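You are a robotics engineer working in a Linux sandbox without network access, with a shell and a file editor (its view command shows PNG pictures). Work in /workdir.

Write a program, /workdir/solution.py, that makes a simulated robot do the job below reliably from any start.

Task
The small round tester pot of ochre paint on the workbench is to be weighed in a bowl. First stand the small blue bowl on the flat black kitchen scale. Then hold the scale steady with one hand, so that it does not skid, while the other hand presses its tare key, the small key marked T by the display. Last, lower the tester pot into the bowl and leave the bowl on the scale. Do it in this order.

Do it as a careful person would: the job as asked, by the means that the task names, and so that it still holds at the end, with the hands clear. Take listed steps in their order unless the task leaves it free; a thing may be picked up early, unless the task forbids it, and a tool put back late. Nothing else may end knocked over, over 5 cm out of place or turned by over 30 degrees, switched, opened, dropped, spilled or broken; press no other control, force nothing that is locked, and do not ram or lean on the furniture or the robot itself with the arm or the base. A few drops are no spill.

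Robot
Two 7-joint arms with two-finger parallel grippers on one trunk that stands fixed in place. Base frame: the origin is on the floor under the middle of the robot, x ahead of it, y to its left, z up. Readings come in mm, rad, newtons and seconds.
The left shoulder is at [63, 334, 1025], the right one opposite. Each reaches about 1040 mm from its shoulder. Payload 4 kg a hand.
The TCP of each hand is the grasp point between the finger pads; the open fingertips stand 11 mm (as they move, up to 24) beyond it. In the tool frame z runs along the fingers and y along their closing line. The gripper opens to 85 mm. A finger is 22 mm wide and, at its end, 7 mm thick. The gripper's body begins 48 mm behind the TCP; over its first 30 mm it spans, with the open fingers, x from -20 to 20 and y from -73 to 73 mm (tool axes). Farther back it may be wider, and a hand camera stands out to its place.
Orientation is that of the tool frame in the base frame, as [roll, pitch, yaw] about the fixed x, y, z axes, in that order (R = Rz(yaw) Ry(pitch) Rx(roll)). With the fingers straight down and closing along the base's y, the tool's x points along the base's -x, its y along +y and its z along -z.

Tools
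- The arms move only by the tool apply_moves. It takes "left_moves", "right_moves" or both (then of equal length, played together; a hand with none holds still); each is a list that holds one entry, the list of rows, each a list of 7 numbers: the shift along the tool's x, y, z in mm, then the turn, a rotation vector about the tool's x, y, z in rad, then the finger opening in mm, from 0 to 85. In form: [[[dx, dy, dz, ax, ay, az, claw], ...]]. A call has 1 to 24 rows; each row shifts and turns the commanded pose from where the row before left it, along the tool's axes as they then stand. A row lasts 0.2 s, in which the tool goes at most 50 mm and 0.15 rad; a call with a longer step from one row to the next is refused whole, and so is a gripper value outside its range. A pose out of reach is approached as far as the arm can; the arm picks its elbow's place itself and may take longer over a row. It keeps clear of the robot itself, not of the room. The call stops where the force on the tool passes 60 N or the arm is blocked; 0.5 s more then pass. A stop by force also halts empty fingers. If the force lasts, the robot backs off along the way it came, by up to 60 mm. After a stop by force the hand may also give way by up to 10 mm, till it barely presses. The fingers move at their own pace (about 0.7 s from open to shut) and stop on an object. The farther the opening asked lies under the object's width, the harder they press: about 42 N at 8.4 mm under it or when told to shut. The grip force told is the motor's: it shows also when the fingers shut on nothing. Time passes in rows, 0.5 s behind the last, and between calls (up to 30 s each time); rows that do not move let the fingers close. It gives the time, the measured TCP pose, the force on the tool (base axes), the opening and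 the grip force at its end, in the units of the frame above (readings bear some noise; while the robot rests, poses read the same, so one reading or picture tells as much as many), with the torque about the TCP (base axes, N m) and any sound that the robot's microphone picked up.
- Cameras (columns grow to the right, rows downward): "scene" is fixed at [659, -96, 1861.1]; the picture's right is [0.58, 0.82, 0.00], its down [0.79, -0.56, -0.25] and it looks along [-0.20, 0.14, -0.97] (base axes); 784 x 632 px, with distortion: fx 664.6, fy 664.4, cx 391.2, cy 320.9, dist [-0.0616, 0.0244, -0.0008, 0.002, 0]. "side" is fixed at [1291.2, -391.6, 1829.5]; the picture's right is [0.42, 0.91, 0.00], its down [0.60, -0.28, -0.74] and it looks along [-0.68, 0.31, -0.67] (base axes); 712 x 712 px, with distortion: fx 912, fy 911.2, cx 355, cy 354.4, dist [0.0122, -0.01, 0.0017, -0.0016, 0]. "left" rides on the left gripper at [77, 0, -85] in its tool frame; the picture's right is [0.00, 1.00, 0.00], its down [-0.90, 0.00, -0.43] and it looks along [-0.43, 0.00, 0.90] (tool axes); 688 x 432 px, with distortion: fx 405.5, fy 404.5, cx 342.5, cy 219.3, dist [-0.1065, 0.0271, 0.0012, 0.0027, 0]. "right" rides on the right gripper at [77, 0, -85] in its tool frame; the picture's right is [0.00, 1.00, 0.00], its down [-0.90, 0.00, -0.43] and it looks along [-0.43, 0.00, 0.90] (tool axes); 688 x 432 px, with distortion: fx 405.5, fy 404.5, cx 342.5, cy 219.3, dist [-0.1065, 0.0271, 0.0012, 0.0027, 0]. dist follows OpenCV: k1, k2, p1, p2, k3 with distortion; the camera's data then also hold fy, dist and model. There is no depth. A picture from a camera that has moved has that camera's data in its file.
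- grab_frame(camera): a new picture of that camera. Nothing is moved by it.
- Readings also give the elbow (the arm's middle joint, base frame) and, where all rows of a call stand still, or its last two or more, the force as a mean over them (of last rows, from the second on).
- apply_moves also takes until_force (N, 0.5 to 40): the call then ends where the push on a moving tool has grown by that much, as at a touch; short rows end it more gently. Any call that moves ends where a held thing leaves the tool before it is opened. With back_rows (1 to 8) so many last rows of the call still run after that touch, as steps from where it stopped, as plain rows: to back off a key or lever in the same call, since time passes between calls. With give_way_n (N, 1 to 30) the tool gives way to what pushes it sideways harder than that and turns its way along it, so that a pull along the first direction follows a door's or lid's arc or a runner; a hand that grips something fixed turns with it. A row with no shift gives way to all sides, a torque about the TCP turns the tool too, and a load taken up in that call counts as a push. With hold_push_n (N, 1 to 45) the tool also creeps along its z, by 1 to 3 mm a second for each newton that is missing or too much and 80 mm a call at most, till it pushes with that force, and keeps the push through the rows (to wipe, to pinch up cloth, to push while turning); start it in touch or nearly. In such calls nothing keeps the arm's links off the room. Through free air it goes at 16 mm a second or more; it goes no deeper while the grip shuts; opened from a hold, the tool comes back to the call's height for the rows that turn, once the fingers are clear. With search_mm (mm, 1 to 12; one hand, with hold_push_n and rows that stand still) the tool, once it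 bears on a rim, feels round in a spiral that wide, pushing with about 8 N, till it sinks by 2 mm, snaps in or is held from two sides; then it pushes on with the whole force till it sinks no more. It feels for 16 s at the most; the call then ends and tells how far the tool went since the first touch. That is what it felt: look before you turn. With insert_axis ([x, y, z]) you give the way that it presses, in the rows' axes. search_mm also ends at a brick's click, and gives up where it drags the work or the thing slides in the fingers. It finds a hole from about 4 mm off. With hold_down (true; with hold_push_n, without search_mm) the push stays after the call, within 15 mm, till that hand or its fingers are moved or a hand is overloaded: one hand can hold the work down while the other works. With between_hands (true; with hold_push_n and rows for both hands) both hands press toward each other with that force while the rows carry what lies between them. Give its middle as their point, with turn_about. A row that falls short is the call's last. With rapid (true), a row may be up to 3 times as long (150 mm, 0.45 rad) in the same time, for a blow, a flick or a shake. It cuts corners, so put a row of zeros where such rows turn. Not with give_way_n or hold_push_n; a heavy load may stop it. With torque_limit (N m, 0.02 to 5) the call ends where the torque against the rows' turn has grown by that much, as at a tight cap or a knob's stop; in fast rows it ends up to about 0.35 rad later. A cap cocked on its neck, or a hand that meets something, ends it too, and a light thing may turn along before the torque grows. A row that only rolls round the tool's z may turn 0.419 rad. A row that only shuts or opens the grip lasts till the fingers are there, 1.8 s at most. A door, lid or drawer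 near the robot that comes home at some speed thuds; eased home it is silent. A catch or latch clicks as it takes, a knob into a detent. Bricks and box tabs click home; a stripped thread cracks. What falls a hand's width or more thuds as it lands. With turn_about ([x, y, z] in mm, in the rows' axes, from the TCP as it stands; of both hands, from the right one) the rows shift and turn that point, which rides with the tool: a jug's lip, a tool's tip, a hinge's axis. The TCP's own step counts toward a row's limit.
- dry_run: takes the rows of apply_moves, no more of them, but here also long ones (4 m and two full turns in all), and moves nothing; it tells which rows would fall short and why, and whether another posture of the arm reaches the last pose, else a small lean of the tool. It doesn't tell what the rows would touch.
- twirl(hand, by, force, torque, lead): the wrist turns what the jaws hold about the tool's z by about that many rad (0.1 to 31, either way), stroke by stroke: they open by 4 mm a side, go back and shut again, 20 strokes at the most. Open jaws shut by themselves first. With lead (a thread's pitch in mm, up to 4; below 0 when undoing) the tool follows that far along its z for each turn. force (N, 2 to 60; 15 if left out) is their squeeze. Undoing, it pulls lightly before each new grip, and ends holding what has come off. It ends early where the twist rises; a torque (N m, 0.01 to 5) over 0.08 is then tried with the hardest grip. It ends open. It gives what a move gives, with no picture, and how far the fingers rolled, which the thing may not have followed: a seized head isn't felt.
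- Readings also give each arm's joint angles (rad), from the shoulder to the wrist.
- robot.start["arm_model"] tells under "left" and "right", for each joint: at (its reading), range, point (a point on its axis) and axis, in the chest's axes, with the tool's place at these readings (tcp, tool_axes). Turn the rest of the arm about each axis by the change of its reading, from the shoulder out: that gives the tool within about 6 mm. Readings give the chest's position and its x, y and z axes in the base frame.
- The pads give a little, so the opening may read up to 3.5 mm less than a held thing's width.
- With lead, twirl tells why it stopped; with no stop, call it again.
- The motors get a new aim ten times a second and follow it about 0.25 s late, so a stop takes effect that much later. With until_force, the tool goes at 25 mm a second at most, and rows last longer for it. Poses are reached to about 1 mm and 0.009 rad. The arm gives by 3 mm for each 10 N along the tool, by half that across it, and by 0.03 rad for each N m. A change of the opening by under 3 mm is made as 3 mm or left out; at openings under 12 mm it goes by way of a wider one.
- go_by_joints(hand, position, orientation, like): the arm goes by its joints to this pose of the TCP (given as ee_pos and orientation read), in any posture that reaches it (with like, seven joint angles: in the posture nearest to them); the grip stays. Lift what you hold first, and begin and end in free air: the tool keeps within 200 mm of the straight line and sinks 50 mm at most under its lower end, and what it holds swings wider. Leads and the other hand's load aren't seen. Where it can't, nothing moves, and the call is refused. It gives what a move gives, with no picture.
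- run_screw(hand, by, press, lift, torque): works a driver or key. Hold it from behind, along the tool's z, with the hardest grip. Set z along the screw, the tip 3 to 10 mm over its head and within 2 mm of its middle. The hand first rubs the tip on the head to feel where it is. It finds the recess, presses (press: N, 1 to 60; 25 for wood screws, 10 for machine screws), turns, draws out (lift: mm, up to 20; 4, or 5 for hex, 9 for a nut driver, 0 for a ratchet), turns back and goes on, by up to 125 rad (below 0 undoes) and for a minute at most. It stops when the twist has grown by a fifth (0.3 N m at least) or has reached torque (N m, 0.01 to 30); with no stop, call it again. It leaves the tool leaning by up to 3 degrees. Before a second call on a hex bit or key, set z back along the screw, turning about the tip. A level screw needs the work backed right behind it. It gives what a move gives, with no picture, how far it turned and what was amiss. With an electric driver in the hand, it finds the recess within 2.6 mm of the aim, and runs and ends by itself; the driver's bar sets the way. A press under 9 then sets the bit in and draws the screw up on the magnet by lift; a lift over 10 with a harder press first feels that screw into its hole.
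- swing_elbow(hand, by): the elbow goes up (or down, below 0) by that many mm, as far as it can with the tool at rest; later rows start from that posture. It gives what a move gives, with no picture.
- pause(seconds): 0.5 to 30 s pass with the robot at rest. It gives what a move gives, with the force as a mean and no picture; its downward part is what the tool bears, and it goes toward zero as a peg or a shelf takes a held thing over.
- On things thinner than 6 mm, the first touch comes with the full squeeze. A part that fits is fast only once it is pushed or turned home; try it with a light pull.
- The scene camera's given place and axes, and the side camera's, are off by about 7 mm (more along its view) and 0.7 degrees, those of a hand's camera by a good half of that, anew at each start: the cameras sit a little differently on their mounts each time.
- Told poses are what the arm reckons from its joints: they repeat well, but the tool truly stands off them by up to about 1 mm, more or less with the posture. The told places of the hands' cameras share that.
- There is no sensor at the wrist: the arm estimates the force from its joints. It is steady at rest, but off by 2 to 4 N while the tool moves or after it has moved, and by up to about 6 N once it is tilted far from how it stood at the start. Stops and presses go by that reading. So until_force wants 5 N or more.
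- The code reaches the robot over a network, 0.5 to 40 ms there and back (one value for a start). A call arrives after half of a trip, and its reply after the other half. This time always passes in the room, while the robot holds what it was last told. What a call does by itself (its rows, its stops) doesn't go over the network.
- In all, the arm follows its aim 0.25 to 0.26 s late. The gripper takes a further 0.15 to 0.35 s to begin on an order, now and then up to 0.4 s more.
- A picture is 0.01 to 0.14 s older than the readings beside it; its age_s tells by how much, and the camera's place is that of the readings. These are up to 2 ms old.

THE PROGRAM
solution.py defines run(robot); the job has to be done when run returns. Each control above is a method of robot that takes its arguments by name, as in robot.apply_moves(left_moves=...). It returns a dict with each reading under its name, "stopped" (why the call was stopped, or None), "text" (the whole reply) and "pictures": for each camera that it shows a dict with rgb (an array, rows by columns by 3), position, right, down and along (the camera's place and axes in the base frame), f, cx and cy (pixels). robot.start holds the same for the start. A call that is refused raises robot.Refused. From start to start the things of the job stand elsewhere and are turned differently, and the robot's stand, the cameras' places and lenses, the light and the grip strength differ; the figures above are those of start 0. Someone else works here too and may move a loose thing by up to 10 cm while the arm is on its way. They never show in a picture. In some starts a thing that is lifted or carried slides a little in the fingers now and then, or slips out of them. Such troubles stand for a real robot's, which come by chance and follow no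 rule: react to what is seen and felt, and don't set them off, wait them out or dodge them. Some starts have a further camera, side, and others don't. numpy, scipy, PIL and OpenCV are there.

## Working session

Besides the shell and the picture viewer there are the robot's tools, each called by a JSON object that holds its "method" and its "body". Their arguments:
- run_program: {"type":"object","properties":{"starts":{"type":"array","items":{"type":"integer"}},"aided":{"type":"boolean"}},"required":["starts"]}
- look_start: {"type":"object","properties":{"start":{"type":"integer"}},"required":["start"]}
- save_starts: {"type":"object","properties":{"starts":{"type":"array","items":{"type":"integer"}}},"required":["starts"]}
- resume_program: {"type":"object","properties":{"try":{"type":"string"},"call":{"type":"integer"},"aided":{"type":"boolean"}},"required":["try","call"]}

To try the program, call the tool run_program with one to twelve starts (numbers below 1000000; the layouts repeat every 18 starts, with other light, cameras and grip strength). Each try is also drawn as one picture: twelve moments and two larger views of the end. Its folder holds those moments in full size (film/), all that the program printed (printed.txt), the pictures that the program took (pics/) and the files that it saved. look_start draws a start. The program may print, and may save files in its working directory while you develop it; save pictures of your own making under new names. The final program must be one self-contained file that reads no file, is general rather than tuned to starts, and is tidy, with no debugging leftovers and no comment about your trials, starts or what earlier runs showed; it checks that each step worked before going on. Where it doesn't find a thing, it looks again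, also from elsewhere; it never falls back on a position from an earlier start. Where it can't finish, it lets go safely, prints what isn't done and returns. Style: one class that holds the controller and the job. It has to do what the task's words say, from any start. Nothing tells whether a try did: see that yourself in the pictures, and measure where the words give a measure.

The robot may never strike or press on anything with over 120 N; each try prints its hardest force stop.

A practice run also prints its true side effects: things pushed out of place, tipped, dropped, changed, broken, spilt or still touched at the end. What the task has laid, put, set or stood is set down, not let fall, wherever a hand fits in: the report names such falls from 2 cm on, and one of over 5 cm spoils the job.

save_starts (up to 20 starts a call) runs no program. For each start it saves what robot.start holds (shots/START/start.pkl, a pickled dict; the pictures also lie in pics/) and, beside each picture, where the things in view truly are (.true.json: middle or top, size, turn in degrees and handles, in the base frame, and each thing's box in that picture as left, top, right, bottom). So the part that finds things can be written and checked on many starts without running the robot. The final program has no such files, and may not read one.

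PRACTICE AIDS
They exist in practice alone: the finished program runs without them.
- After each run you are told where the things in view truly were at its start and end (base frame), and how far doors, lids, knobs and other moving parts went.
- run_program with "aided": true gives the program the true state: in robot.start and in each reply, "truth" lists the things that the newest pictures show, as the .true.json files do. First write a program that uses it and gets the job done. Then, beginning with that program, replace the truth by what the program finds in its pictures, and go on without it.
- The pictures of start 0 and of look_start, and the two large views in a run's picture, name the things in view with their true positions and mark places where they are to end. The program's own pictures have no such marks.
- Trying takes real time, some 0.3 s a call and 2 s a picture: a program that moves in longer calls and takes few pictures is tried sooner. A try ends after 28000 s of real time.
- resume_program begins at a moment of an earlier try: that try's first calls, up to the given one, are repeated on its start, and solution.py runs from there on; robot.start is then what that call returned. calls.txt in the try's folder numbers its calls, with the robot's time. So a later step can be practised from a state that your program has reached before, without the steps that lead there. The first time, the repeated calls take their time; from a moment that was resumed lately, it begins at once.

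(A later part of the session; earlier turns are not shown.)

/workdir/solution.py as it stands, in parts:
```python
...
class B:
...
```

View /tmp/m.png

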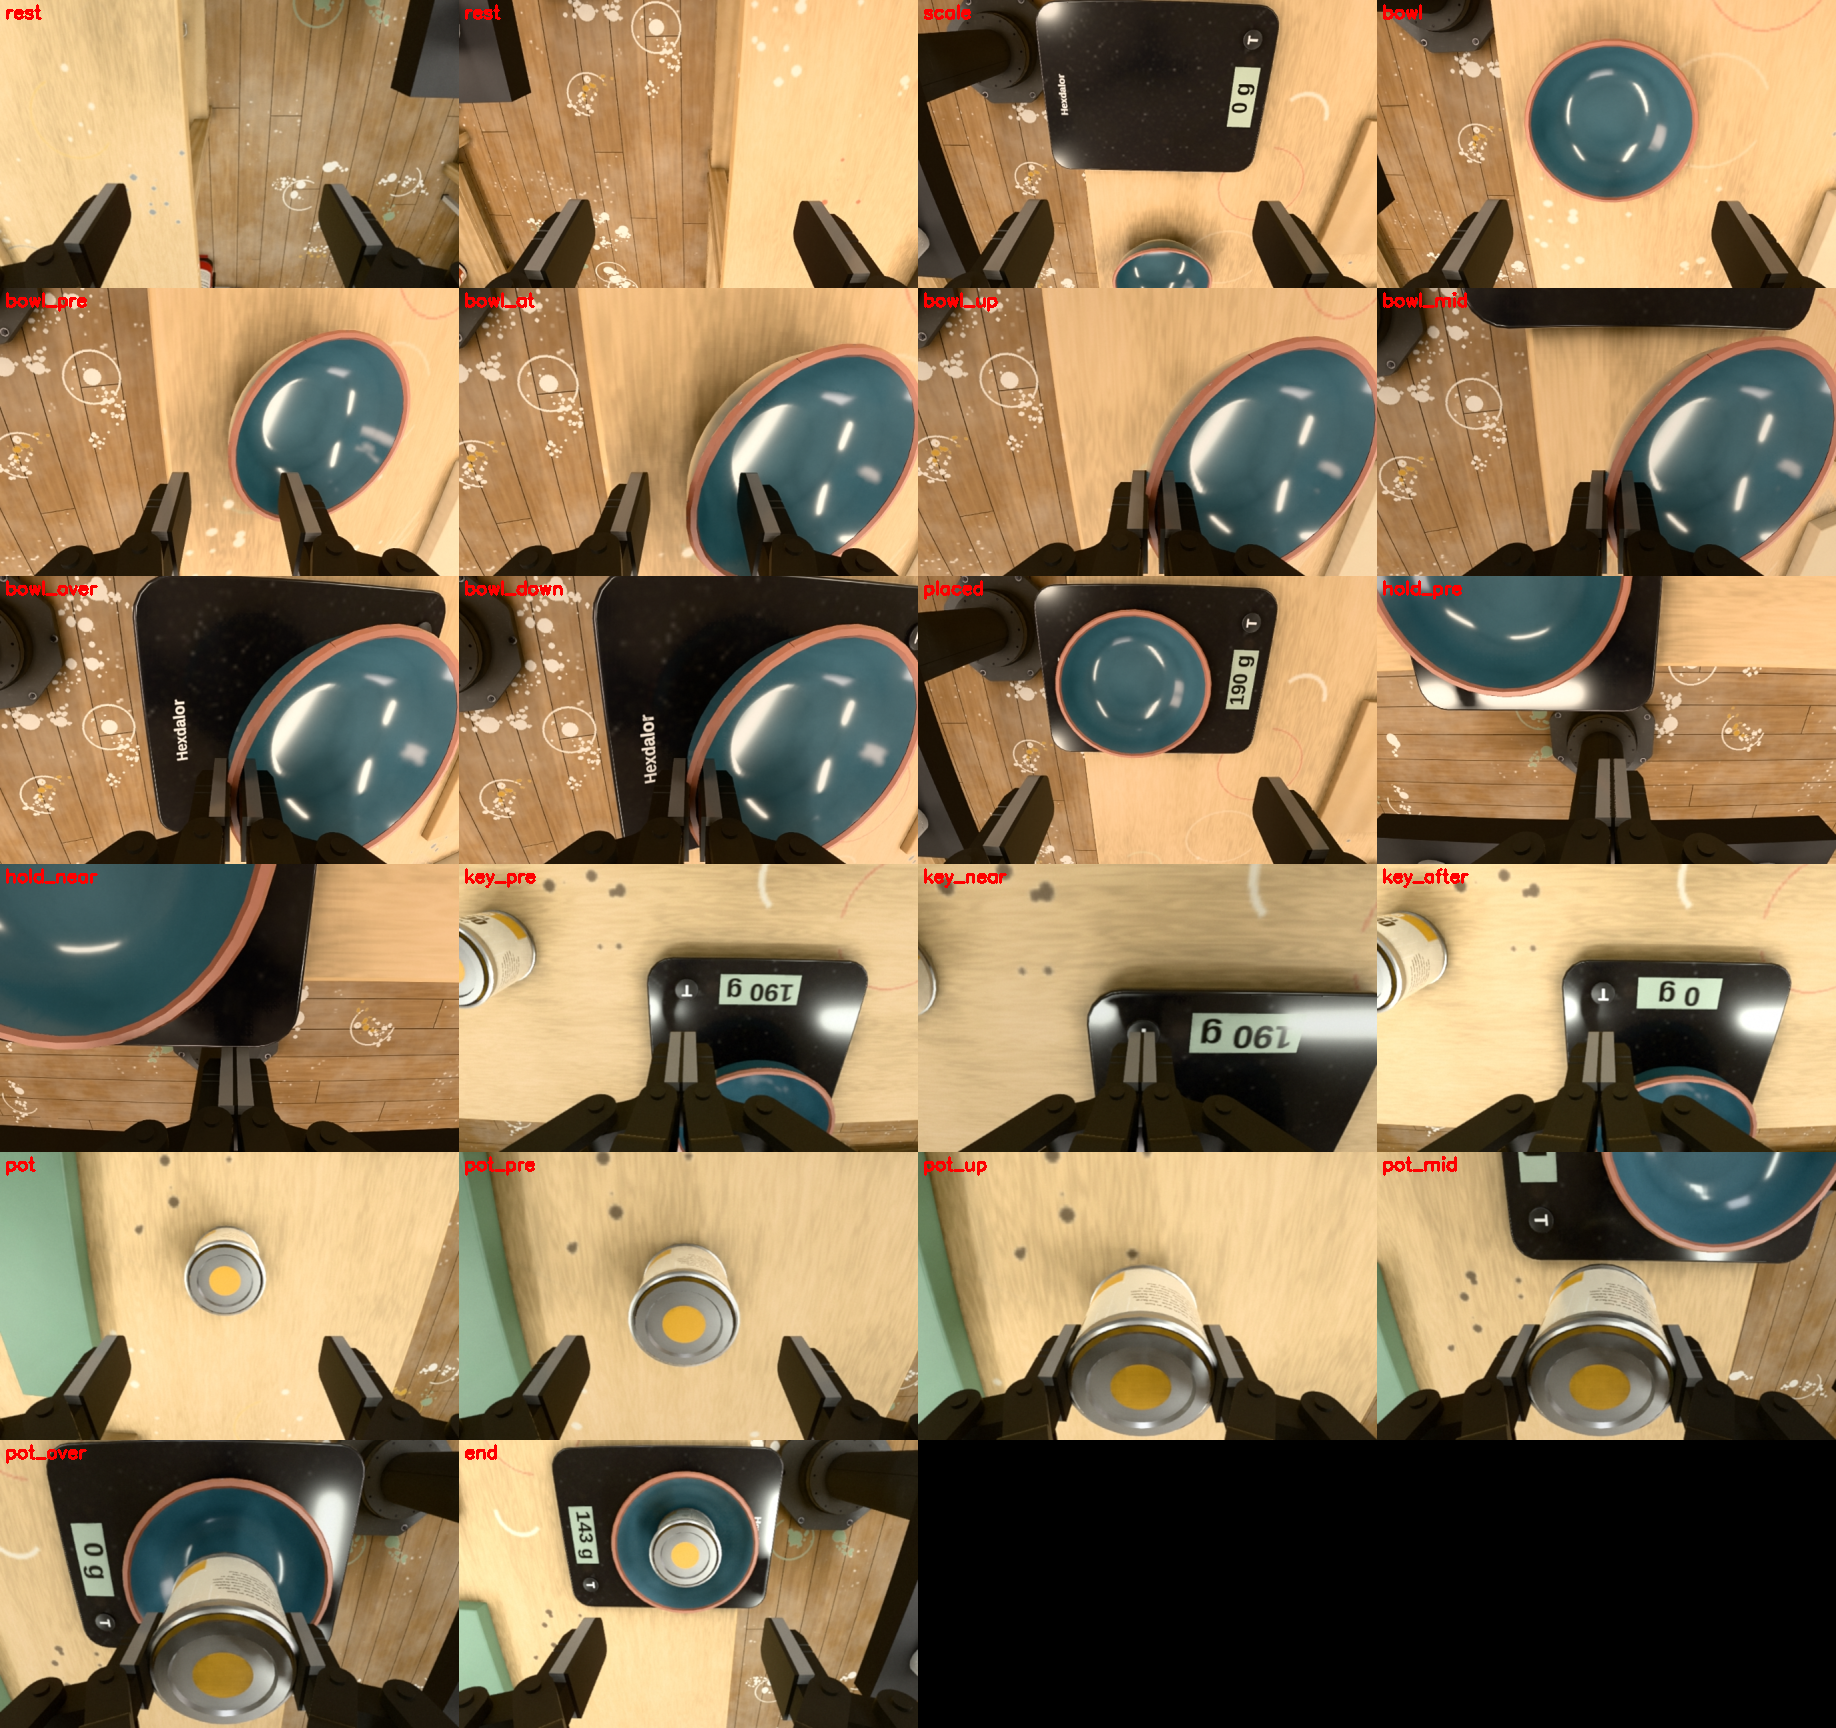

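```bash
cd /workdir; python3 - <<'E'
import json,glob,pickle,numpy as np
for i in list(range(18))+[18,19,20,36,37]:
    t={x['name']:x for x in json.load(open(glob.glob(f'shots/{i}/pics/*scene.true.json')[0]))['things']}
    s=pickle.load(open(f'shots/{i}/start.pkl','rb'))
    print(i,'B',t['small bowl']['centre'][:2],'S',t['kitchen scale']['centre'][:2],t['kitchen scale']['yaw'],'P',t['tester pot']['centre'][:2],'L',np.round(s['left_ee_pos']),'R',np.round(s['right_ee_pos']),np.round(s['left_joint angles'],1),np.round(s['right_joint angles'],1),'side' in s['pictures'], s['chest position'])
E
```

```text
0 B [501.0, -308.0] S [591.0, 107.0] -80.0 P [620.0, 280.0] L [ 368.   76. 1142.] R [ 314. -208. 1200.] [ 0.6  0.2 -0.1  1.3  0.   1.6  2.4] [ 0.7 -0.1  0.2  1.4  0.   1.8  2.7] True [0.1, -0.1, 1024.7]
1 B [476.0, -402.0] S [548.0, -59.0] -103.0 P [620.0, 230.0] L [ 373.   52. 1186.] R [ 378. -390. 1164.] [ 0.7  0.3  0.   1.1 -0.   1.8  2.4] [-0.   0.   0.2  1.5 -0.   1.7 -2.9] True [-0.1, -0.1, 1024.9]
2 B [622.0, -519.0] S [585.0, -105.0] 75.0 P [620.0, 180.0] L [ 459.   38. 1205.] R [ 216. -638. 1189.] [ 0.6  0.5 -0.2  0.7  0.1  2.   2.5] [-0.7  0.1  0.4  1.3 -0.   1.7 -2. ] True [0.2, -0.1, 1024.7]
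3 B [643.0, -396.0] S [580.0, -81.0] -38.0 P [670.0, 180.0] L [ 460.    9. 1165.] R [ 353. -295. 1162.] [ 0.6  0.5 -0.1  0.8  0.   1.8  2.4] [ 1.9 -0.5  1.1  1.6  0.4  1.8  2.4] True [-0.2, -0.1, 1024.9]
4 B [615.0, -212.0] S [602.0, 27.0] 89.0 P [720.0, 230.0] L [ 343.  154. 1214.] R [ 393. -240. 1179.] [ 0.5  0.1 -0.1  1.2  0.   1.8  2.6] [-0.7  0.3 -1.4  1.3  0.3  1.8  2.6] True [0.0, 0.1, 1024.7]
5 B [517.0, -338.0] S [562.0, 18.0] 92.0 P [620.0, 280.0] L [ 448.  104. 1115.] R [ 323. -193. 1212.] [ 0.3  0.4 -0.4  1.2  0.1  1.6  2.5] [ 0.9 -0.   0.4  1.4  0.   1.8  2.6] True [0.1, 0.1, 1024.7]
6 B [489.0, -297.0] S [495.0, -4.0] 2.0 P [620.0, 180.0] L [ 365.   90. 1139.] R [ 423. -340. 1115.] [ 0.7  0.2 -0.   1.4  0.   1.6  2.5] [ 2.1 -0.6  1.4  1.5  0.6  1.7  2.5] True [0.1, -0.1, 1024.7]
7 B [598.0, -367.0] S [559.0, -26.0] -144.0 P [620.0, 230.0] L [ 451.   93. 1115.] R [ 249. -619. 1144.] [ 0.3  0.4 -0.3  1.2  0.1  1.6  2.5] [-1.1  0.1 -0.1  1.5  0.   1.6 -2.2] True [-0.1, 0.1, 1024.9]
8 B [531.0, -331.0] S [546.0, -13.0] -45.0 P [620.0, 180.0] L [ 458.   49. 1153.] R [ 318. -202. 1228.] [ 0.5  0.4 -0.3  0.9  0.1  1.8  2.4] [ 1.  -0.   0.5  1.3  0.   1.9  2.7] True [0.0, 0.0, 1024.7]
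9 B [676.0, -371.0] S [572.0, 4.0] -106.0 P [670.0, 230.0] L [ 362.  102. 1155.] R [ 255. -615. 1146.] [ 0.6  0.2 -0.   1.3  0.   1.6  2.5] [-1.   0.1  0.   1.5  0.   1.6 -2.2] True [-0.0, 0.1, 1024.8]
10 B [603.0, -280.0] S [614.0, 18.0] 34.0 P [670.0, 280.0] L [ 429.  167. 1115.] R [ 382. -256. 1155.] [-0.1  0.3 -0.7  1.4  0.2  1.5  2.6] [-0.9  0.4 -1.6  1.4  0.4  1.7  2.5] True [-0.0, 0.1, 1024.8]
11 B [573.0, -428.0] S [633.0, -87.0] 5.0 P [670.0, 180.0] L [ 459.   17. 1162.] R [ 328. -322. 1183.] [ 0.5  0.5 -0.3  0.8  0.2  1.8  2.4] [ 1.8 -0.6  1.   1.5  0.5  1.9  2.3] True [-0.1, -0.1, 1025.0]
12 B [610.0, -253.0] S [535.0, 45.0] -120.0 P [620.0, 280.0] L [ 354.  125. 1182.] R [ 314. -208. 1210.] [ 0.5  0.1 -0.1  1.3  0.   1.7  2.5] [ 0.9 -0.1  0.4  1.4  0.   1.8  2.7] True [-0.1, 0.1, 1024.7]
13 B [548.0, -259.0] S [515.0, 14.0] 179.0 P [620.0, 180.0] L [ 364.   94. 1185.] R [ 308. -215. 1207.] [ 0.7  0.2  0.   1.2 -0.   1.8  2.5] [ 1.4 -0.2  0.8  1.4  0.1  1.8  2.5] True [0.1, -0.1, 1024.7]
14 B [519.0, -290.0] S [533.0, -16.0] 93.0 P [620.0, 180.0] L [ 359.  111. 1151.] R [ 392. -240. 1151.] [ 0.5  0.1 -0.2  1.4  0.   1.6  2.5] [-0.7  0.2 -1.3  1.4  0.2  1.6  2.6] True [0.1, -0.0, 1024.9]
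15 B [565.0, -483.0] S [561.0, -30.0] 120.0 P [620.0, 180.0] L [ 375.   30. 1231.] R [ 296. -233. 1231.] [ 0.8  0.3  0.1  0.8 -0.   2.   2.4] [ 1.5 -0.2  0.8  1.4  0.2  1.9  2.5] True [-0.0, -0.1, 1024.8]
16 B [633.0, -372.0] S [579.0, -7.0] 111.0 P [620.0, 230.0] L [ 445.  112. 1115.] R [ 260. -612. 1142.] [ 0.2  0.3 -0.5  1.2  0.2  1.6  2.5] [-0.9  0.1  0.1  1.5 -0.   1.6 -2.2] True [0.0, -0.1, 1025.0]
17 B [563.0, -285.0] S [536.0, 11.0] -148.0 P [620.0, 280.0] L [ 369.   72. 1180.] R [ 371. -271. 1149.] [ 0.5  0.2 -0.2  1.2  0.   1.7  2.4] [ 2.  -0.4  1.3  1.6  0.4  1.7  2.5] True [-0.1, 0.2, 1024.8]
18 B [501.0, -308.0] S [591.0, 107.0] -80.0 P [620.0, 280.0] L [ 362.  104. 1197.] R [ 397. -232. 1171.] [ 0.6  0.2 -0.1  1.2  0.   1.8  2.5] [-0.6  0.2 -1.1  1.3  0.2  1.7  2.7] True [0.1, -0.0, 1024.6]
19 B [476.0, -402.0] S [548.0, -59.0] -103.0 P [620.0, 230.0] L [ 371.   59. 1169.] R [ 303. -224. 1239.] [ 0.7  0.2 -0.   1.2  0.   1.7  2.4] [ 1.6 -0.2  0.9  1.3  0.2  1.9  2.5] True [0.1, -0.2, 1024.9]
20 B [622.0, -519.0] S [585.0, -105.0] 75.0 P [620.0, 180.0] L [ 373.   44. 1224.] R [ 402. -366. 1163.] [ 0.7  0.3  0.   0.9 -0.   1.9  2.4] [ 2.  -0.6  1.3  1.4  0.6  1.9  2.6] True [0.1, 0.1, 1024.7]
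36 B [501.0, -308.0] S [591.0, 107.0] -80.0 P [620.0, 280.0] L [ 450.   96. 1115.] R [ 320. -198. 1205.] [ 0.3  0.4 -0.4  1.2  0.1  1.6  2.5] [ 0.9 -0.1  0.4  1.4  0.   1.8  2.7] True [0.0, 0.1, 1024.6]
37 B [476.0, -402.0] S [548.0, -59.0] -103.0 P [620.0, 230.0] L [ 459.   -3. 1155.] R [ 279. -252. 1244.] [ 0.7  0.5 -0.1  0.8  0.   1.8  2.4] [ 1.4 -0.3  0.7  1.4  0.2  2.   2.5] True [0.1, -0.0, 1024.7]
```

```bash
mkdir -p /workdir/src && cd /workdir && cp solution.py dev/aided_old.py && cat > src/head.py <<'E'
"""Stands the bowl on the kitchen scale, tares the scale and lowers the tester pot into the bowl.

Lengths are in mm and angles in rad. A pose is a 4 x 4 matrix in the base frame. The pose of a
thing lies in the middle of its top, with z up; the scale's y runs from its display to its back.
"""
from itertools import product

import cv2
import numpy as np
from numpy.linalg import inv, norm
from scipy.spatial.transform import Rotation

UP = np.array([0.0, 0.0, 1.0])
LIGHT, WARM = 0, 1                      # picture channels: brightness, red less blue

# The robot
SIDE = {"left": 1, "right": -1}
OTHER = {"left": "right", "right": "left"}
SHOULDER = {hand: np.array([63.0, 334.0 * side, 1025.0]) for hand, side in SIDE.items()}
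WRIST = (0, 0, -309)                    # in the tool frame
WRIST_REACH = 715
HAND_CAMERA = (77, 0, -85)
CAMERA_LEAN = 0.44                      # at this lean of the tool its camera looks straight down
OPEN = 85

# The things
ROUGH_BENCH_HEIGHT = 890                # only starts the search; the height is then measured
HEIGHT = {"scale": 18, "bowl": 44, "pot": 58}
RADIUS = {"bowl": 64, "pot": 28}
BOWL_FLOOR = 5                          # thickness of the bowl's bottom
SCALE_SIZE = (168, 218)
DISPLAY, DISPLAY_SIZE = (0, -86, 0), (60.4, 24.3)
PAN = (0, 18, 0)
KEY = (55, -86, 3)
HOLD_SPOTS = ((-60, -88, 0), (-58, 101, 0), (58, 101, 0))   # beside the pan, so not weighed


def frame(position=(0, 0, 0), turn=(0, 0, 0)):
    """Pose from a position and a rotation vector."""
    pose = np.eye(4)
    pose[:3, :3] = Rotation.from_rotvec(turn).as_matrix()
    pose[:3, 3] = position
    return pose


def place(pose, points):
    """Points given in a pose's own frame, in the frame around it."""
    return np.asarray(points, float) @ pose[:3, :3].T + pose[:3, 3]


def offset(a, b):
    """Distance and angle between two poses."""
    return norm(a[:3, 3] - b[:3, 3]), Rotation.from_matrix(a[:3, :3].T @ b[:3, :3]).magnitude()


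def heading(azimuth):
    return np.array([np.cos(azimuth), np.sin(azimuth), 0.0])


def bearing(start, end):
    return np.arctan2(end[1] - start[1], end[0] - start[0])


def pointing_down(position, facing, lean, toward):
    """Tool pose: fingers down, camera to the azimuth `facing`, wrist leaned to `toward`."""
    return (frame(position, lean * np.cross(UP, heading(toward)))
            @ frame(turn=facing * UP) @ frame(turn=(np.pi, 0, 0)))


def finger_length(opening):
    """How far the fingertips stand beyond the TCP."""
    return 23.5 - 12.5 * (opening / OPEN) ** 2


def line(start, end, count):
    """Edge points as rows of position and direction; the higher value lies to their left."""
    start, end = np.array(start, float), np.array(end, float)
    along = (np.arange(count)[:, None] + 0.5) / count
    return np.c_[start + along * (end - start), np.tile((end - start) / norm(end - start), (count, 1))]


def circle(radius, sense=1, count=60):
    """Edge points of a circle that has the higher value inside (sense 1) or outside (-1)."""
    angle = np.linspace(0, 2 * np.pi, count, endpoint=False)
    cos, sin, zero = np.cos(angle), np.sin(angle), 0 * angle
    return np.c_[radius * cos, radius * sin, zero, -sense * sin, sense * cos, zero]


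def rectangle(middle, size, corner, sense, spacing):
    """Edge points of a rectangle's sides without its corners; sense as for a circle."""
    sides = []
    for k in range(4):
        out, along = heading(k * np.pi / 2), heading((k + 1) * np.pi / 2) * sense
        mid, half = np.add(middle, out * size[k % 2] / 2), size[1 - k % 2] / 2 - corner
        sides.append(line(mid - half * along, mid + half * along, round(2 * half / spacing)))
    return np.vstack(sides)


def finger_edges():
    """The edges of the open fingers that the hand's own camera sees, in the tool frame."""
    gap = 42.6
    edges = [((-9.5, gap, 11), (9.5, gap, 11), 13), ((-11, gap, -23), (-11, gap, 8), 21),
             ((11, gap + 1, 8.2), (11, gap + 6, 8.2), 10),
             ((11, gap + 1.5, 8), (11, gap + 1.5, -24), 21),
             ((11, gap + 2.5, -26.5), (11, gap + 7, -26.5), 9)]
    one = np.vstack([line(*edge) for edge in edges])
    return np.vstack([one, one * [1, -1, 1, -1, 1, -1]])


# What each thing is known by: edge points, picture channel, least contrast across the edge
LOOKS = {
    "scale": (np.vstack([rectangle((0, 0, 0), SCALE_SIZE, 20, -1, 6),
                         rectangle(DISPLAY, DISPLAY_SIZE, 2, 1, 3)]), LIGHT, 0.05),
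    "bowl": (circle(58.9, -1), WARM, 0.12),         # blue inside a salmon rim
    "pot": (circle(11.0), WARM, 0.10),              # ochre dot on a grey lid
    "fingers": (finger_edges(), LIGHT, 0.04),
}


def project(view, points):
    """Pixel coordinates of points in the base frame."""
    local = place(inv(view["pose"]), points)
    x, y = (np.clip(local[..., k] / np.maximum(local[..., 2], 1), -1.5, 1.5) for k in (0, 1))
    k1, k2, p1, p2, k3 = view["dist"]
    r2 = x * x + y * y
    gain = 1 + r2 * (k1 + r2 * (k2 + r2 * k3))
    bent = np.stack([x * gain + 2 * p1 * x * y + p2 * (r2 + 2 * x * x),
                     y * gain + 2 * p2 * x * y + p1 * (r2 + 2 * y * y)], -1)
    return bent * view["focal"] + view["centre"]


def sample(image, pixels):
    return cv2.remap(image, pixels.astype(np.float32), None, cv2.INTER_LINEAR,
                     borderMode=cv2.BORDER_REPLICATE)


def in_sight(view, name, points):
    """Which points lie in the picture and behind neither the fingers nor another thing."""
    pixels = project(view, points)
    clear = ((pixels > 3) & (pixels < np.array(view["channels"][0].shape[::-1]) - 4)).all(-1)

    def crossing(pose, axis, level):
        eye, local = place(inv(pose), view["pose"][:3, 3]), place(inv(pose), points)
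        share = (eye[axis] - level) / np.maximum(eye[axis] - local[..., axis], 1e-6)
        return eye + np.minimum(share, 1)[..., None] * (local - eye), share < 1

    if "tool" in view and name != "fingers":
        (front, behind), (back, _) = crossing(view["tool"], 0, 11), crossing(view["tool"], 0, -11)
        clear &= ~(behind & (front[..., 2] < finger_length(view["opening"]) + 3)
                   & (abs(back[..., 1]) > view["opening"] / 2 - 2))
    for cover, pose in view["covers"].items():
        if cover != name and name != "fingers":
            for depth in (0, HEIGHT[cover] / 2, HEIGHT[cover] - 8)[:2 + (cover == "pot")]:
                through, behind = crossing(pose, 2, -depth)
                clear &= ~(behind & (norm(through[..., :2], axis=-1) < RADIUS[cover] + 2))
    return clear


def across(view, pose, edges):
    """Pixels of edge points, and unit vectors in the picture along and across the edge."""
    pixels = project(view, place(pose, edges[:, :3]))
    along = project(view, place(pose, edges[:, :3] + 0.5 * edges[:, 3:])) - pixels
    along /= np.maximum(norm(along, axis=1, keepdims=True), 1e-9)
    return pixels, along, along[:, ::-1] * [1, -1]


def fit(view, name, guess, slack, reach=8):
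    """Draws a thing's edges onto the picture's, from a guess that is off by about `slack`.

    Returns the pose, the share of the edges in sight that match, and the share in sight.
    """
    edges, channel, contrast = LOOKS[name]
    slack, x = np.array(slack, float), np.zeros(6)

    def posed(x):
        return guess @ frame(x[:3] * slack[:3], x[3:] * slack[3:])

    def misfit(x):
        return ((project(view, place(posed(x), edges[:, :3])) - found) * normal).sum(1)

    zoom = view["focal"][0] / norm(place(guess, edges[:, :3]).mean(0) - view["pose"][:3, 3])
    for span in np.maximum(2, zoom * reach * np.array([1, 0.6, 0.3, 0.15])):
        pixels, along, normal = across(view, posed(x), edges)
        steps = np.arange(-span - 1, span + 1.01, 0.5)
        rungs = pixels[:, None] + normal[:, None] * steps[:, None]
        profile = np.mean([sample(view["channels"][channel], rungs + k * along[:, None])
                           for k in (-1, 0, 1)], 0)
        rise = profile[:, 4:] - profile[:, :-4]
        peak = np.clip(rise.argmax(1), 1, rise.shape[1] - 2)
        before, top, after = (rise[np.arange(len(edges)), peak + k] for k in (-1, 0, 1))
        vertex = np.clip((before - after) / np.minimum(2 * (before - 2 * top + after), -1e-9), -1, 1)
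        found = pixels + normal * (steps[peak + 2] + vertex / 2)[:, None]
        seen = in_sight(view, name, place(posed(x), edges[:, :3]))
        if name == "scale":             # where a side wall shows, black meets black at the top edge
            outward = np.cross(UP, edges[:, 3:])
            to_eye = place(inv(posed(x)), view["pose"][:3, 3]) - edges[:, :3]
            outer = (outward * (edges[:, :3] - DISPLAY)).sum(1) > 0
            seen &= ~(outer & ((outward * to_eye).sum(1) > 0.08 * to_eye[:, 2]))
        usable = seen & (top > contrast)
        for k in range(1, 6):
            miss = misfit(x)
            slope = np.stack([(misfit(x + 1e-3 * unit) - miss) / 1e-3 for unit in np.eye(6)], 1)
            weight = usable / (1 + (miss / max(0.6, span / 2 / k)) ** 2) ** 2
            x = x - np.linalg.solve(slope.T @ (slope * weight[:, None]) + np.eye(6),
                                    slope.T @ (weight * miss) + x)
    matched = usable & (abs(misfit(x)) < max(1.2, zoom * (0.4 if name != "bowl" else 1.0)))
    return posed(x), matched.sum() / max(seen.sum(), 1), seen.mean()


def candidates(view, name, middle, half_size, count=4, cell=2.5):
    """The likeliest upright poses of a thing whose top lies level with `middle`, best first."""
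    edges, channel, contrast = LOOKS[name]
    margin = int(norm(edges[:, :2], axis=1).max() / cell) + 2
    xs, ys = (np.arange(-half - margin * cell, half + margin * cell, cell) for half in half_size)
    plane = np.dstack([*np.meshgrid(xs, ys), np.zeros((len(ys), len(xs)))]) + middle
    plan = cv2.GaussianBlur(sample(view["channels"][channel], project(view, plane)), (0, 0), 1)
    slopes = np.array(np.gradient(plan))[::-1]
    slopes *= in_sight(view, name, plane) / (norm(slopes, axis=0) + contrast / 2)
    yaws = np.radians(np.arange(0, 360, 4)) if name == "scale" else [0.0]
    best, best_yaw = np.full(plan.shape, -np.inf), np.zeros(plan.shape)
    for yaw in yaws:
        turn = frame(turn=yaw * UP)
        column, row = (np.round(place(turn, edges[:, :3])[:, :2] / cell).astype(int) + margin).T
        score = 0
        for slope, uphill in zip(slopes, place(turn, np.cross(UP, edges[:, 3:])).T):
            kernel = np.zeros((2 * margin + 1,) * 2, np.float32)
            np.add.at(kernel, (row, column), uphill)
            score = score + cv2.filter2D(slope, -1, kernel, borderType=cv2.BORDER_CONSTANT)
        best_yaw[score > best] = yaw
        best = np.maximum(best, score)
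    best[(abs(plane - middle)[..., :2] > half_size).any(-1)] = -np.inf
    for _ in range(count):
        peak = np.unravel_index(best.argmax(), best.shape)
        yield frame(plane[peak], best_yaw[peak] * UP)
        best[norm(plane - plane[peak], axis=-1) < 20] = -np.inf


def make_view(picture):
    rgb = cv2.GaussianBlur(picture["rgb"].astype(np.float32) / 255, (0, 0), 0.7)
    axes = Rotation.from_matrix(np.transpose([picture[k] for k in ("right", "down", "along")]))
    return {"pose": frame(picture["position"], axes.as_rotvec()),
            "focal": np.array([picture["f"], picture.get("fy", picture["f"])]),
            "centre": np.array([picture["cx"], picture["cy"]]),
            "dist": picture.get("dist", [0] * 5),
            "channels": (rgb.mean(2), rgb[..., 0] - rgb[..., 2]), "covers": {}}
E
cat > dev/t_coarse.py <<'E'
import sys,pickle,json,glob,time; sys.path.insert(0,'src')
from head import *
np.set_printoptions(suppress=True,linewidth=200,precision=2)
NM={'scale':'kitchen scale','bowl':'small bowl','pot':'tester pot'}
cam=sys.argv[1]
res={n:[] for n in NM}
for i in range(38):
    s=pickle.load(open(f'shots/{i}/start.pkl','rb'))
    if cam not in s['pictures']: continue
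    t={x['name']:x for x in json.load(open(glob.glob(f'shots/{i}/pics/*scene.true.json')[0]))['things']}
    v=make_view(s['pictures'][cam])
    for n in NM:
        t0=time.time(); tr=np.array(t[NM[n]]['centre'])
        out=[]
        for g in candidates(v,n,np.array([620,0,890+HEIGHT[n]]),(320,750)):
            p,m,sh=fit(v,n,g,[10,10,15,.001,.001,.05 if n=='scale' else .001])
            ex=[]
            if n=='pot':
                a=project(v,place(p,circle(6)[:,:3]))[None]; b=project(v,place(p,circle(18)[:,:3]))[None]
                ex=[np.median(sample(v['channels'][c],q)) for q in(a,b) for c in(0,1)]
            out.append([norm(p[:2,3]-tr[:2]),p[2,3]-880-HEIGHT[n],m,sh]+ex)
        out=np.array(out); good=out[:,0]<35
        if not good[0]: print(i,n,'first is wrong',out)
        res[n].append((out[good][:1],out[~good],time.time()-t0))
for n in NM:
    G=np.vstack([r[0] for r in res[n]]); B=np.vstack([r[1] for r in res[n]])
    print(n,len(G),'min',G.min(0),'max',G.max(0),'t',np.mean([r[2] for r in res[n]]))
    print(B[np.argsort(-B[:,2])[:6]])
E
python3 dev/t_coarse.py scene; python3 dev/t_coarse.py side
```

```text
scale 38 min [  2.53 -11.07   0.84   0.81] max [30.53 23.22  1.    1.  ] t 1.72454707873495
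[[292.31 -14.63   0.65   0.81]
 [229.13 -22.2    0.62   1.  ]
 [290.9  -14.81   0.62   0.81]
 [268.66 -11.71   0.62   0.81]
 [303.86 -16.18   0.61   0.81]
 [300.11  -9.82   0.59   0.81]]
bowl 38 min [  0.54 -14.06   1.     1.  ] max [27.29 22.34  1.    1.  ] t 0.12379560972514905
[[609.67  10.38   0.42   0.43]
 [605.    10.66   0.31   0.6 ]
 [288.17  10.99   0.28   1.  ]
 [408.17   9.15   0.27   1.  ]
 [677.17   5.65   0.22   1.  ]
 [633.02   6.28   0.22   1.  ]]
pot 38 min [ 2.98 -9.09  1.    1.    0.55  0.48  0.44 -0.09] max [33.64  9.62  1.    1.    0.79  0.72  0.86  0.11] t 0.10960696872911956
[[456.14  11.97   0.62   1.     0.58   0.58   0.51   0.32]
 [436.89  11.82   0.6    1.     0.61   0.51   0.53   0.27]
 [585.18  12.75   0.57   1.     0.51   0.55   0.51   0.24]
 [490.98  11.69   0.57   1.     0.56   0.55   0.49   0.31]
 [570.5    9.65   0.57   1.     0.46   0.6    0.48   0.3 ]
 [586.69   9.19   0.55   1.     0.48   0.56   0.52   0.21]]
9 pot first is wrong [[ 37.52   9.21   1.     1.     0.76   0.48   0.68   0.03]
 [136.09   9.01   0.6    1.     0.42   0.52   0.54   0.2 ]
 [245.76  11.28   0.73   1.     0.55   0.49   0.52   0.22]
 [380.38   7.82   0.55   1.     0.59   0.46   0.47   0.27]]
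14 scale first is wrong [[39.05 29.55  0.65  0.67]
 [31.4  10.16  0.49  0.67]
 [18.81  8.7   0.42  0.67]
 [62.07 10.73  0.46  0.67]]
15 pot first is wrong [[ 41.68   8.63   1.     1.     0.76   0.55   0.63   0.06]
 [512.72  10.7    0.5    1.     0.39   0.56   0.59   0.11]
 [601.95  12.27   0.35   1.     0.58   0.52   0.56   0.33]
 [256.54  10.61   0.37   1.     0.5    0.69   0.63   0.46]]
24 scale first is wrong [[345.58 -20.4    0.39   0.86]
 [372.    11.39   0.41   0.67]
 [  9.67   3.9    0.59   0.67]
 [423.89  11.97   0.36   0.67]]
32 scale first is wrong [[37.16 30.49  0.69  0.67]
 [18.64 11.03  0.43  0.67]
 [51.78 30.75  0.43  0.67]
 [45.32 10.    0.41  0.67]]
scale 38 min [  0.61 -12.86   0.32   0.67] max [31.4  15.92  1.    0.86] t 1.7805325608504445
[[ 37.16  30.49   0.69   0.67]
 [ 39.05  29.55   0.65   0.67]
 [ 40.39   8.3    0.6    0.86]
 [156.76   8.95   0.59   0.67]
 [168.66   7.1    0.57   0.67]
 [ 39.44  -0.89   0.56   0.81]]
bowl 38 min [ 1.12 -9.19  0.95  1.  ] max [14.86 17.16  1.    1.  ] t 0.1246050847204108
[[ 36.21  14.32   0.53   1.  ]
 [ 42.23  15.23   0.47   1.  ]
 [ 41.77  17.17   0.47   1.  ]
 [ 44.09  16.29   0.42   1.  ]
 [712.6    8.37   0.37   1.  ]
 [275.15  12.04   0.33   1.  ]]
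pot 36 min [ 1.95 -4.45  0.83  1.    0.52  0.31  0.42 -0.08] max [29.36 17.53  1.    1.    0.81  0.64  0.96  0.06] t 0.11262150814658717
[[ 37.52   9.21   1.     1.     0.76   0.48   0.68   0.03]
 [ 41.68   8.63   1.     1.     0.76   0.55   0.63   0.06]
 [105.58   9.67   0.93   1.     0.42   0.51   0.52   0.22]
 [230.82  11.5    0.82   1.     0.59   0.49   0.56   0.22]
 [183.14  10.14   0.8    1.     0.57   0.55   0.52   0.25]
 [301.92  12.39   0.8    1.     0.49   0.48   0.47   0.22]]
```

```bash
cd /workdir && cat > dev/t_hand.py <<'E'
import sys,pickle,json,glob,time; sys.path.insert(0,'src')
from head import *
np.set_printoptions(suppress=True,linewidth=200,precision=2)
NM={'scale':'kitchen scale','bowl':'small bowl','pot':'tester pot'}
def calibrate(view,tool):
    edges=LOOKS['fingers'][0]; eye=frame(HAND_CAMERA)
    _,_,normal=across(view,tool,edges)
    shifts=np.array(list(product(range(-10,11),range(-8,9),range(-14,15,2))))
    pixels=project(view,place(tool,edges[:,:3]+shifts[:,None]))
    soft=cv2.GaussianBlur(view['channels'][LIGHT],(0,0),1.5)
    rise=sample(soft,pixels+3*normal)-sample(soft,pixels-3*normal)
    guess=tool@frame(shifts[np.clip(rise,0,.15).sum(1).argmax()])
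    seen,m,_=fit(view,'fingers',guess,[5,5,5,1e-4,1e-4,.004],reach=2)
    return inv(seen)@tool,m
patches=[]
for run in [3,4,5,6,8,10,11,12]:
    L=pickle.load(open(f'runs/006_start{run}/log.pkl','rb')); C={}
    for l in L:
        h=l['cam']
        if h not in SIDE: continue
        r=l['read']; tool=frame(r[h+'_ee_pos'],Rotation.from_euler('xyz',r[h+'_orientation']).as_rotvec())
        v=make_view(l['pic']); v['tool']=tool; v['opening']=r[h+'_gripper_width']
        if l['tag']=='rest': C[h],m=calibrate(v,tool); print(run,h,C[h][:3,3],m); continue
        v['pose']=tool@C[h]@inv(tool)@v['pose']
        t=l['truth']; P={}
        for n in NM:
            x=t[NM[n]]; P[n]=frame([*x['centre'][:2],x['centre'][2]+{'scale':9,'bowl':22,'pot':30.5}[n]],np.radians(x['yaw'])*UP*(n=='scale'))
        v['covers']={n:P[n] for n in('bowl','pot')}
        s=''
        for n in NM:
            loose=(l['tag'] in('bowl_up','bowl_mid','bowl_over','bowl_down') and n=='bowl') or (l['tag'] in('pot_up','pot_mid','pot_over') and n=='pot')
            sl=[10,10,10,.15,.15,1e-3] if loose else [10,10,15 if l['tag']=='scale' else .3,1e-3,1e-3,.05 if n=='scale' else 1e-3]
            p,m,sh=fit(v,n,P[n]@frame([2,-2,0]),sl)
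            if sh>0.15: s+=f" | {n} {p[:3,3]-P[n][:3,3]} {np.degrees(Rotation.from_matrix((inv(P[n])@p)[:3,:3]).as_rotvec()).round(1) if loose else ''} {t[NM[n]]['tilt'] or ''} m{m:.2f} s{sh:.2f}"
            if n=='scale' and l['tag'] in('scale','placed','key_after','end'):
                g=np.dstack([*np.meshgrid(np.arange(-32,32,.25),np.arange(14,-14,-.25)),np.zeros((112,256))])+DISPLAY
                patches.append(sample(v['channels'][0],project(v,place(p,g))))
        if run in(4,5,11): print(run,l['tag'],s)
cv2.imwrite('/tmp/m.png',255*np.vstack([np.hstack(patches[i:i+4]) for i in range(0,len(patches)-3,4)]))
E
python3 dev/t_hand.py
```

```text
3 left [-1.8  -0.58 -0.71] 0.9662162162162162
3 right [ 1.15 -0.5   0.  ] 0.971830985915493
4 left [-4.62  2.13 -0.12] 0.8986486486486487
4 right [-2.34 -3.45  8.15] 0.9117647058823529
4 scale  | scale [ 2.31  0.2  -0.21]   m0.88 s0.87 | bowl [2.01 3.72 2.47]   m1.00 s0.52
4 bowl  | bowl [ 1.52  0.26 -0.13]   m1.00 s1.00
4 bowl_pre  | bowl [-0.81  0.71  0.03]   m1.00 s0.73
4 bowl_at  | bowl [-1.06  1.45  0.1 ]   m1.00 s0.63
4 bowl_up  | bowl [-1.85  1.18  0.29] [-0.5 -0.5 -0. ]  m1.00 s0.45
4 bowl_mid  | scale [ 0.76  0.46 -0.  ]   m0.65 s0.20 | bowl [-2.25  1.43  0.27] [-0.4 -0.7 -0. ] 1 m1.00 s0.45
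4 bowl_over  | scale [0.11 0.3  0.01]   m0.68 s0.22 | bowl [-1.48  0.66 -0.17] [-0.4 -0.7 -0. ] 1 m1.00 s0.43
4 bowl_down  | bowl [-1.55  1.35  0.24] [-0.2 -0.6 -0. ]  m1.00 s0.45
4 placed  | scale [2.43 0.23 0.08]   m0.89 s0.91 | bowl [1.87 0.49 0.  ]   m1.00 s1.00
4 hold_pre  | scale [ 1.38  0.08 -0.05]   m0.71 s0.23 | bowl [ 1.43 -0.17 -0.06]   m1.00 s0.45
4 hold_near  | bowl [ 1.77  0.09 -0.03]   m1.00 s0.27
4 key_pre  | scale [ 1.48 -0.76  0.05]   m1.00 s0.42 | pot [ 0.21 -2.81 -0.  ]   m1.00 s0.20
4 key_near 
4 key_after  | scale [ 1.42 -0.79  0.09]   m1.00 s0.40
4 pot  | pot [-0.04 -1.04  0.07]   m1.00 s1.00
4 pot_pre  | pot [ 0.03 -1.59 -0.17]   m1.00 s1.00
4 pot_up  | pot [-0.2  -1.36 -1.97] [ 0.7  0.1 -0. ]  m1.00 s1.00
4 pot_mid  | scale [-0.11 -0.56 -0.12]   m0.93 s0.38 | bowl [ 1.42 -0.5  -0.02]   m1.00 s0.42 | pot [ 0.42 -0.9  -1.63] [ 0.3  0.2 -0. ]  m1.00 s1.00
4 pot_over  | scale [-0.69  0.22 -0.2 ]   m0.86 s0.64 | bowl [ 0.39 -0.62 -0.15]   m1.00 s0.57 | pot [-0.14 -0.55 -1.91] [ 0.2 -0.3 -0. ] 1 m1.00 s1.00
4 end  | scale [-1.31 -1.2  -0.06]   m0.88 s0.91 | bowl [-0.38 -1.23 -0.25]   m1.00 s1.00 | pot [-0.64 -1.19  0.06]   m1.00 s1.00
5 left [-0.52  0.27  4.47] 0.9642857142857143
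5 right [-0.97 -3.35  8.09] 0.9022556390977443
5 scale  | scale [-1.33  1.41 -0.56]   m1.00 s1.00
5 bowl  | bowl [-0.26  0.51 -0.32]   m1.00 s1.00
5 bowl_pre  | bowl [-0.94  0.64 -0.11]   m0.82 s0.73
5 bowl_at  | bowl [-0.58  0.37 -0.02]   m0.74 s0.63
5 bowl_up  | bowl [-1.55  0.5  -0.86] [ 0.8 -0.4 -0. ] 2 m0.93 s0.47
5 bowl_mid  | scale [ 2.01 -0.26  0.  ]   m1.00 s0.19 | bowl [-1.37  0.42 -0.35] [ 0.4 -0.6 -0. ] 2 m0.93 s0.47
5 bowl_over  | scale [-0.82  0.97 -0.01]   m0.91 s0.30 | bowl [-1.85  1.   -0.84] [ 0.9 -0.4 -0. ] 2 m0.93 s0.47
5 bowl_down  | scale [-0.79  0.53  0.  ]   m1.00 s0.25 | bowl [-0.91 -0.1  -0.92] [ 0.9 -0.7 -0. ] 2 m0.93 s0.47
5 placed  | scale [-1.04  1.12 -0.01]   m0.99 s0.90 | bowl [-0.67  1.11 -0.02]   m1.00 s1.00
5 hold_pre  | scale [-0.61  1.4   0.01]   m0.78 s0.23 | bowl [-0.51  0.78  0.1 ]   m1.00 s0.43
5 hold_near  | bowl [-0.63 -0.06 -0.05]   m1.00 s0.28
5 key_pre  | scale [ 1.38  1.25 -0.01]   m0.98 s0.43
5 key_near  | scale [0.52 0.57 0.  ]   m0.88 s0.16
5 key_after  | scale [1.42 1.41 0.02]   m1.00 s0.42
5 pot  | pot [-0.1  -1.    0.04]   m1.00 s1.00
5 pot_pre  | pot [-0.26 -0.73 -0.  ]   m1.00 s1.00
5 pot_up  | pot [-0.32 -0.85 -1.11] [-0.2 -0.2  0. ]  m1.00 s1.00
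5 pot_mid  | scale [-0.02 -0.27  0.  ]   m0.93 s0.38 | bowl [-0.12  0.21 -0.  ]   m1.00 s0.37 | pot [-0.19 -0.4  -1.63] [-0.1 -0.3 -0. ]  m1.00 s1.00
5 pot_over  | scale [ 0.28 -0.11  0.07]   m0.90 s0.76 | bowl [-0.1  -0.81 -0.17]   m1.00 s0.58 | pot [ 0.17 -0.72 -0.68] [-0.3 -0.3 -0. ]  m1.00 s1.00
5 end  | scale [ 0.31 -1.74  0.16]   m0.94 s0.91 | bowl [ 0.18 -1.43 -0.1 ]   m1.00 s1.00 | pot [-0.07 -1.7   0.03]   m1.00 s1.00
6 left [-5.21  4.09 10.24] 0.7647058823529411
6 right [-4.63 -1.09  4.72] 0.9370629370629371
8 left [ 0.06 -1.7  -4.08] 0.8513513513513513
8 right [ 4.3  -0.13 -2.84] 0.8680555555555556
10 left [ 2.52  2.51 -6.61] 0.831081081081081
10 right [2.64 1.21 4.61] 0.9191176470588235
11 left [ 2.54 -1.53 -6.58] 0.8378378378378378
11 right [ 2.98 -2.24 -1.35] 0.9791666666666666
11 scale  | scale [0.8  0.32 0.95]   m1.00 s0.77 | bowl [ 1.68  0.46 -0.39]   m1.00 s0.27
11 bowl  | bowl [0.61 0.19 0.28]   m1.00 s1.00
11 bowl_pre  | bowl [-0.66  0.75  0.1 ]   m1.00 s0.73
11 bowl_at  | bowl [-0.71  0.93 -0.2 ]   m1.00 s0.67
11 bowl_up  | bowl [-2.72  0.96  1.4 ] [ 0.5 -0.7 -0. ] 1 m0.87 s0.52
11 bowl_mid  | bowl [-1.28  0.37  0.69] [ 1.3 -0.9 -0. ] 2 m0.93 s0.47
11 bowl_over  | scale [-0.21  0.81  0.03]   m0.85 s0.18 | bowl [-1.03 -0.21  0.76] [ 1.3 -0.9 -0. ] 2 m0.93 s0.47
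11 bowl_down  | bowl [-1.72  0.04  0.24] [ 0.9 -1.   0. ] 2 m0.93 s0.47
11 placed  | scale [ 0.73 -0.43  0.24]   m0.95 s0.68 | bowl [0.25 0.72 0.3 ]   m1.00 s1.00
11 hold_pre  | bowl [ 0.17  1.71 -0.02]   m1.00 s0.30 | pot [-0.12  0.16  0.01]   m1.00 s0.57
11 hold_near 
11 key_pre  | scale [ 0.31 -1.43  0.01]   m0.76 s0.21 | bowl [ 1.07 -2.04 -0.01]   m1.00 s0.28
11 key_near 
11 key_after 
11 pot  | pot [0.51 0.7  0.05]   m1.00 s1.00
11 pot_pre  | pot [0.24 0.28 0.14]   m1.00 s1.00
11 pot_up  | pot [-0.33 -0.65 -0.61] [ 0.5 -0.3 -0. ]  m1.00 s1.00
11 pot_mid  | scale [ 0.35  1.43 -0.09]   m0.97 s0.25 | bowl [ 0.38  1.34 -0.05]   m1.00 s0.38 | pot [ 0.16 -6.56 -1.05] [11.7  0.1  0. ] 12 m1.00 s1.00
11 pot_over  | scale [  1.95 -16.03   0.06]   m0.74 s0.22 | bowl [ 0.23  0.48 -0.14]   m1.00 s0.52 | pot [ 0.17 -6.68 -1.24] [12.1 -0.2 -0. ] 12 m1.00 s1.00
11 end  | scale [0.62 0.16 0.04]   m1.00 s0.22 | bowl [ 0.18 -0.19 -0.12]   m1.00 s0.52 | pot [ 0.12 -0.83  0.03]   m1.00 s1.00
12 left [-5.84  0.31 -0.56] 0.8918918918918919
12 right [-0.49  0.31 -1.92] 0.8513513513513513[ WARN:0@10.921] global loadsave.cpp:1063 imwrite_ Unsupported depth image for selected encoder is fallbacked to CV_8U.
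```

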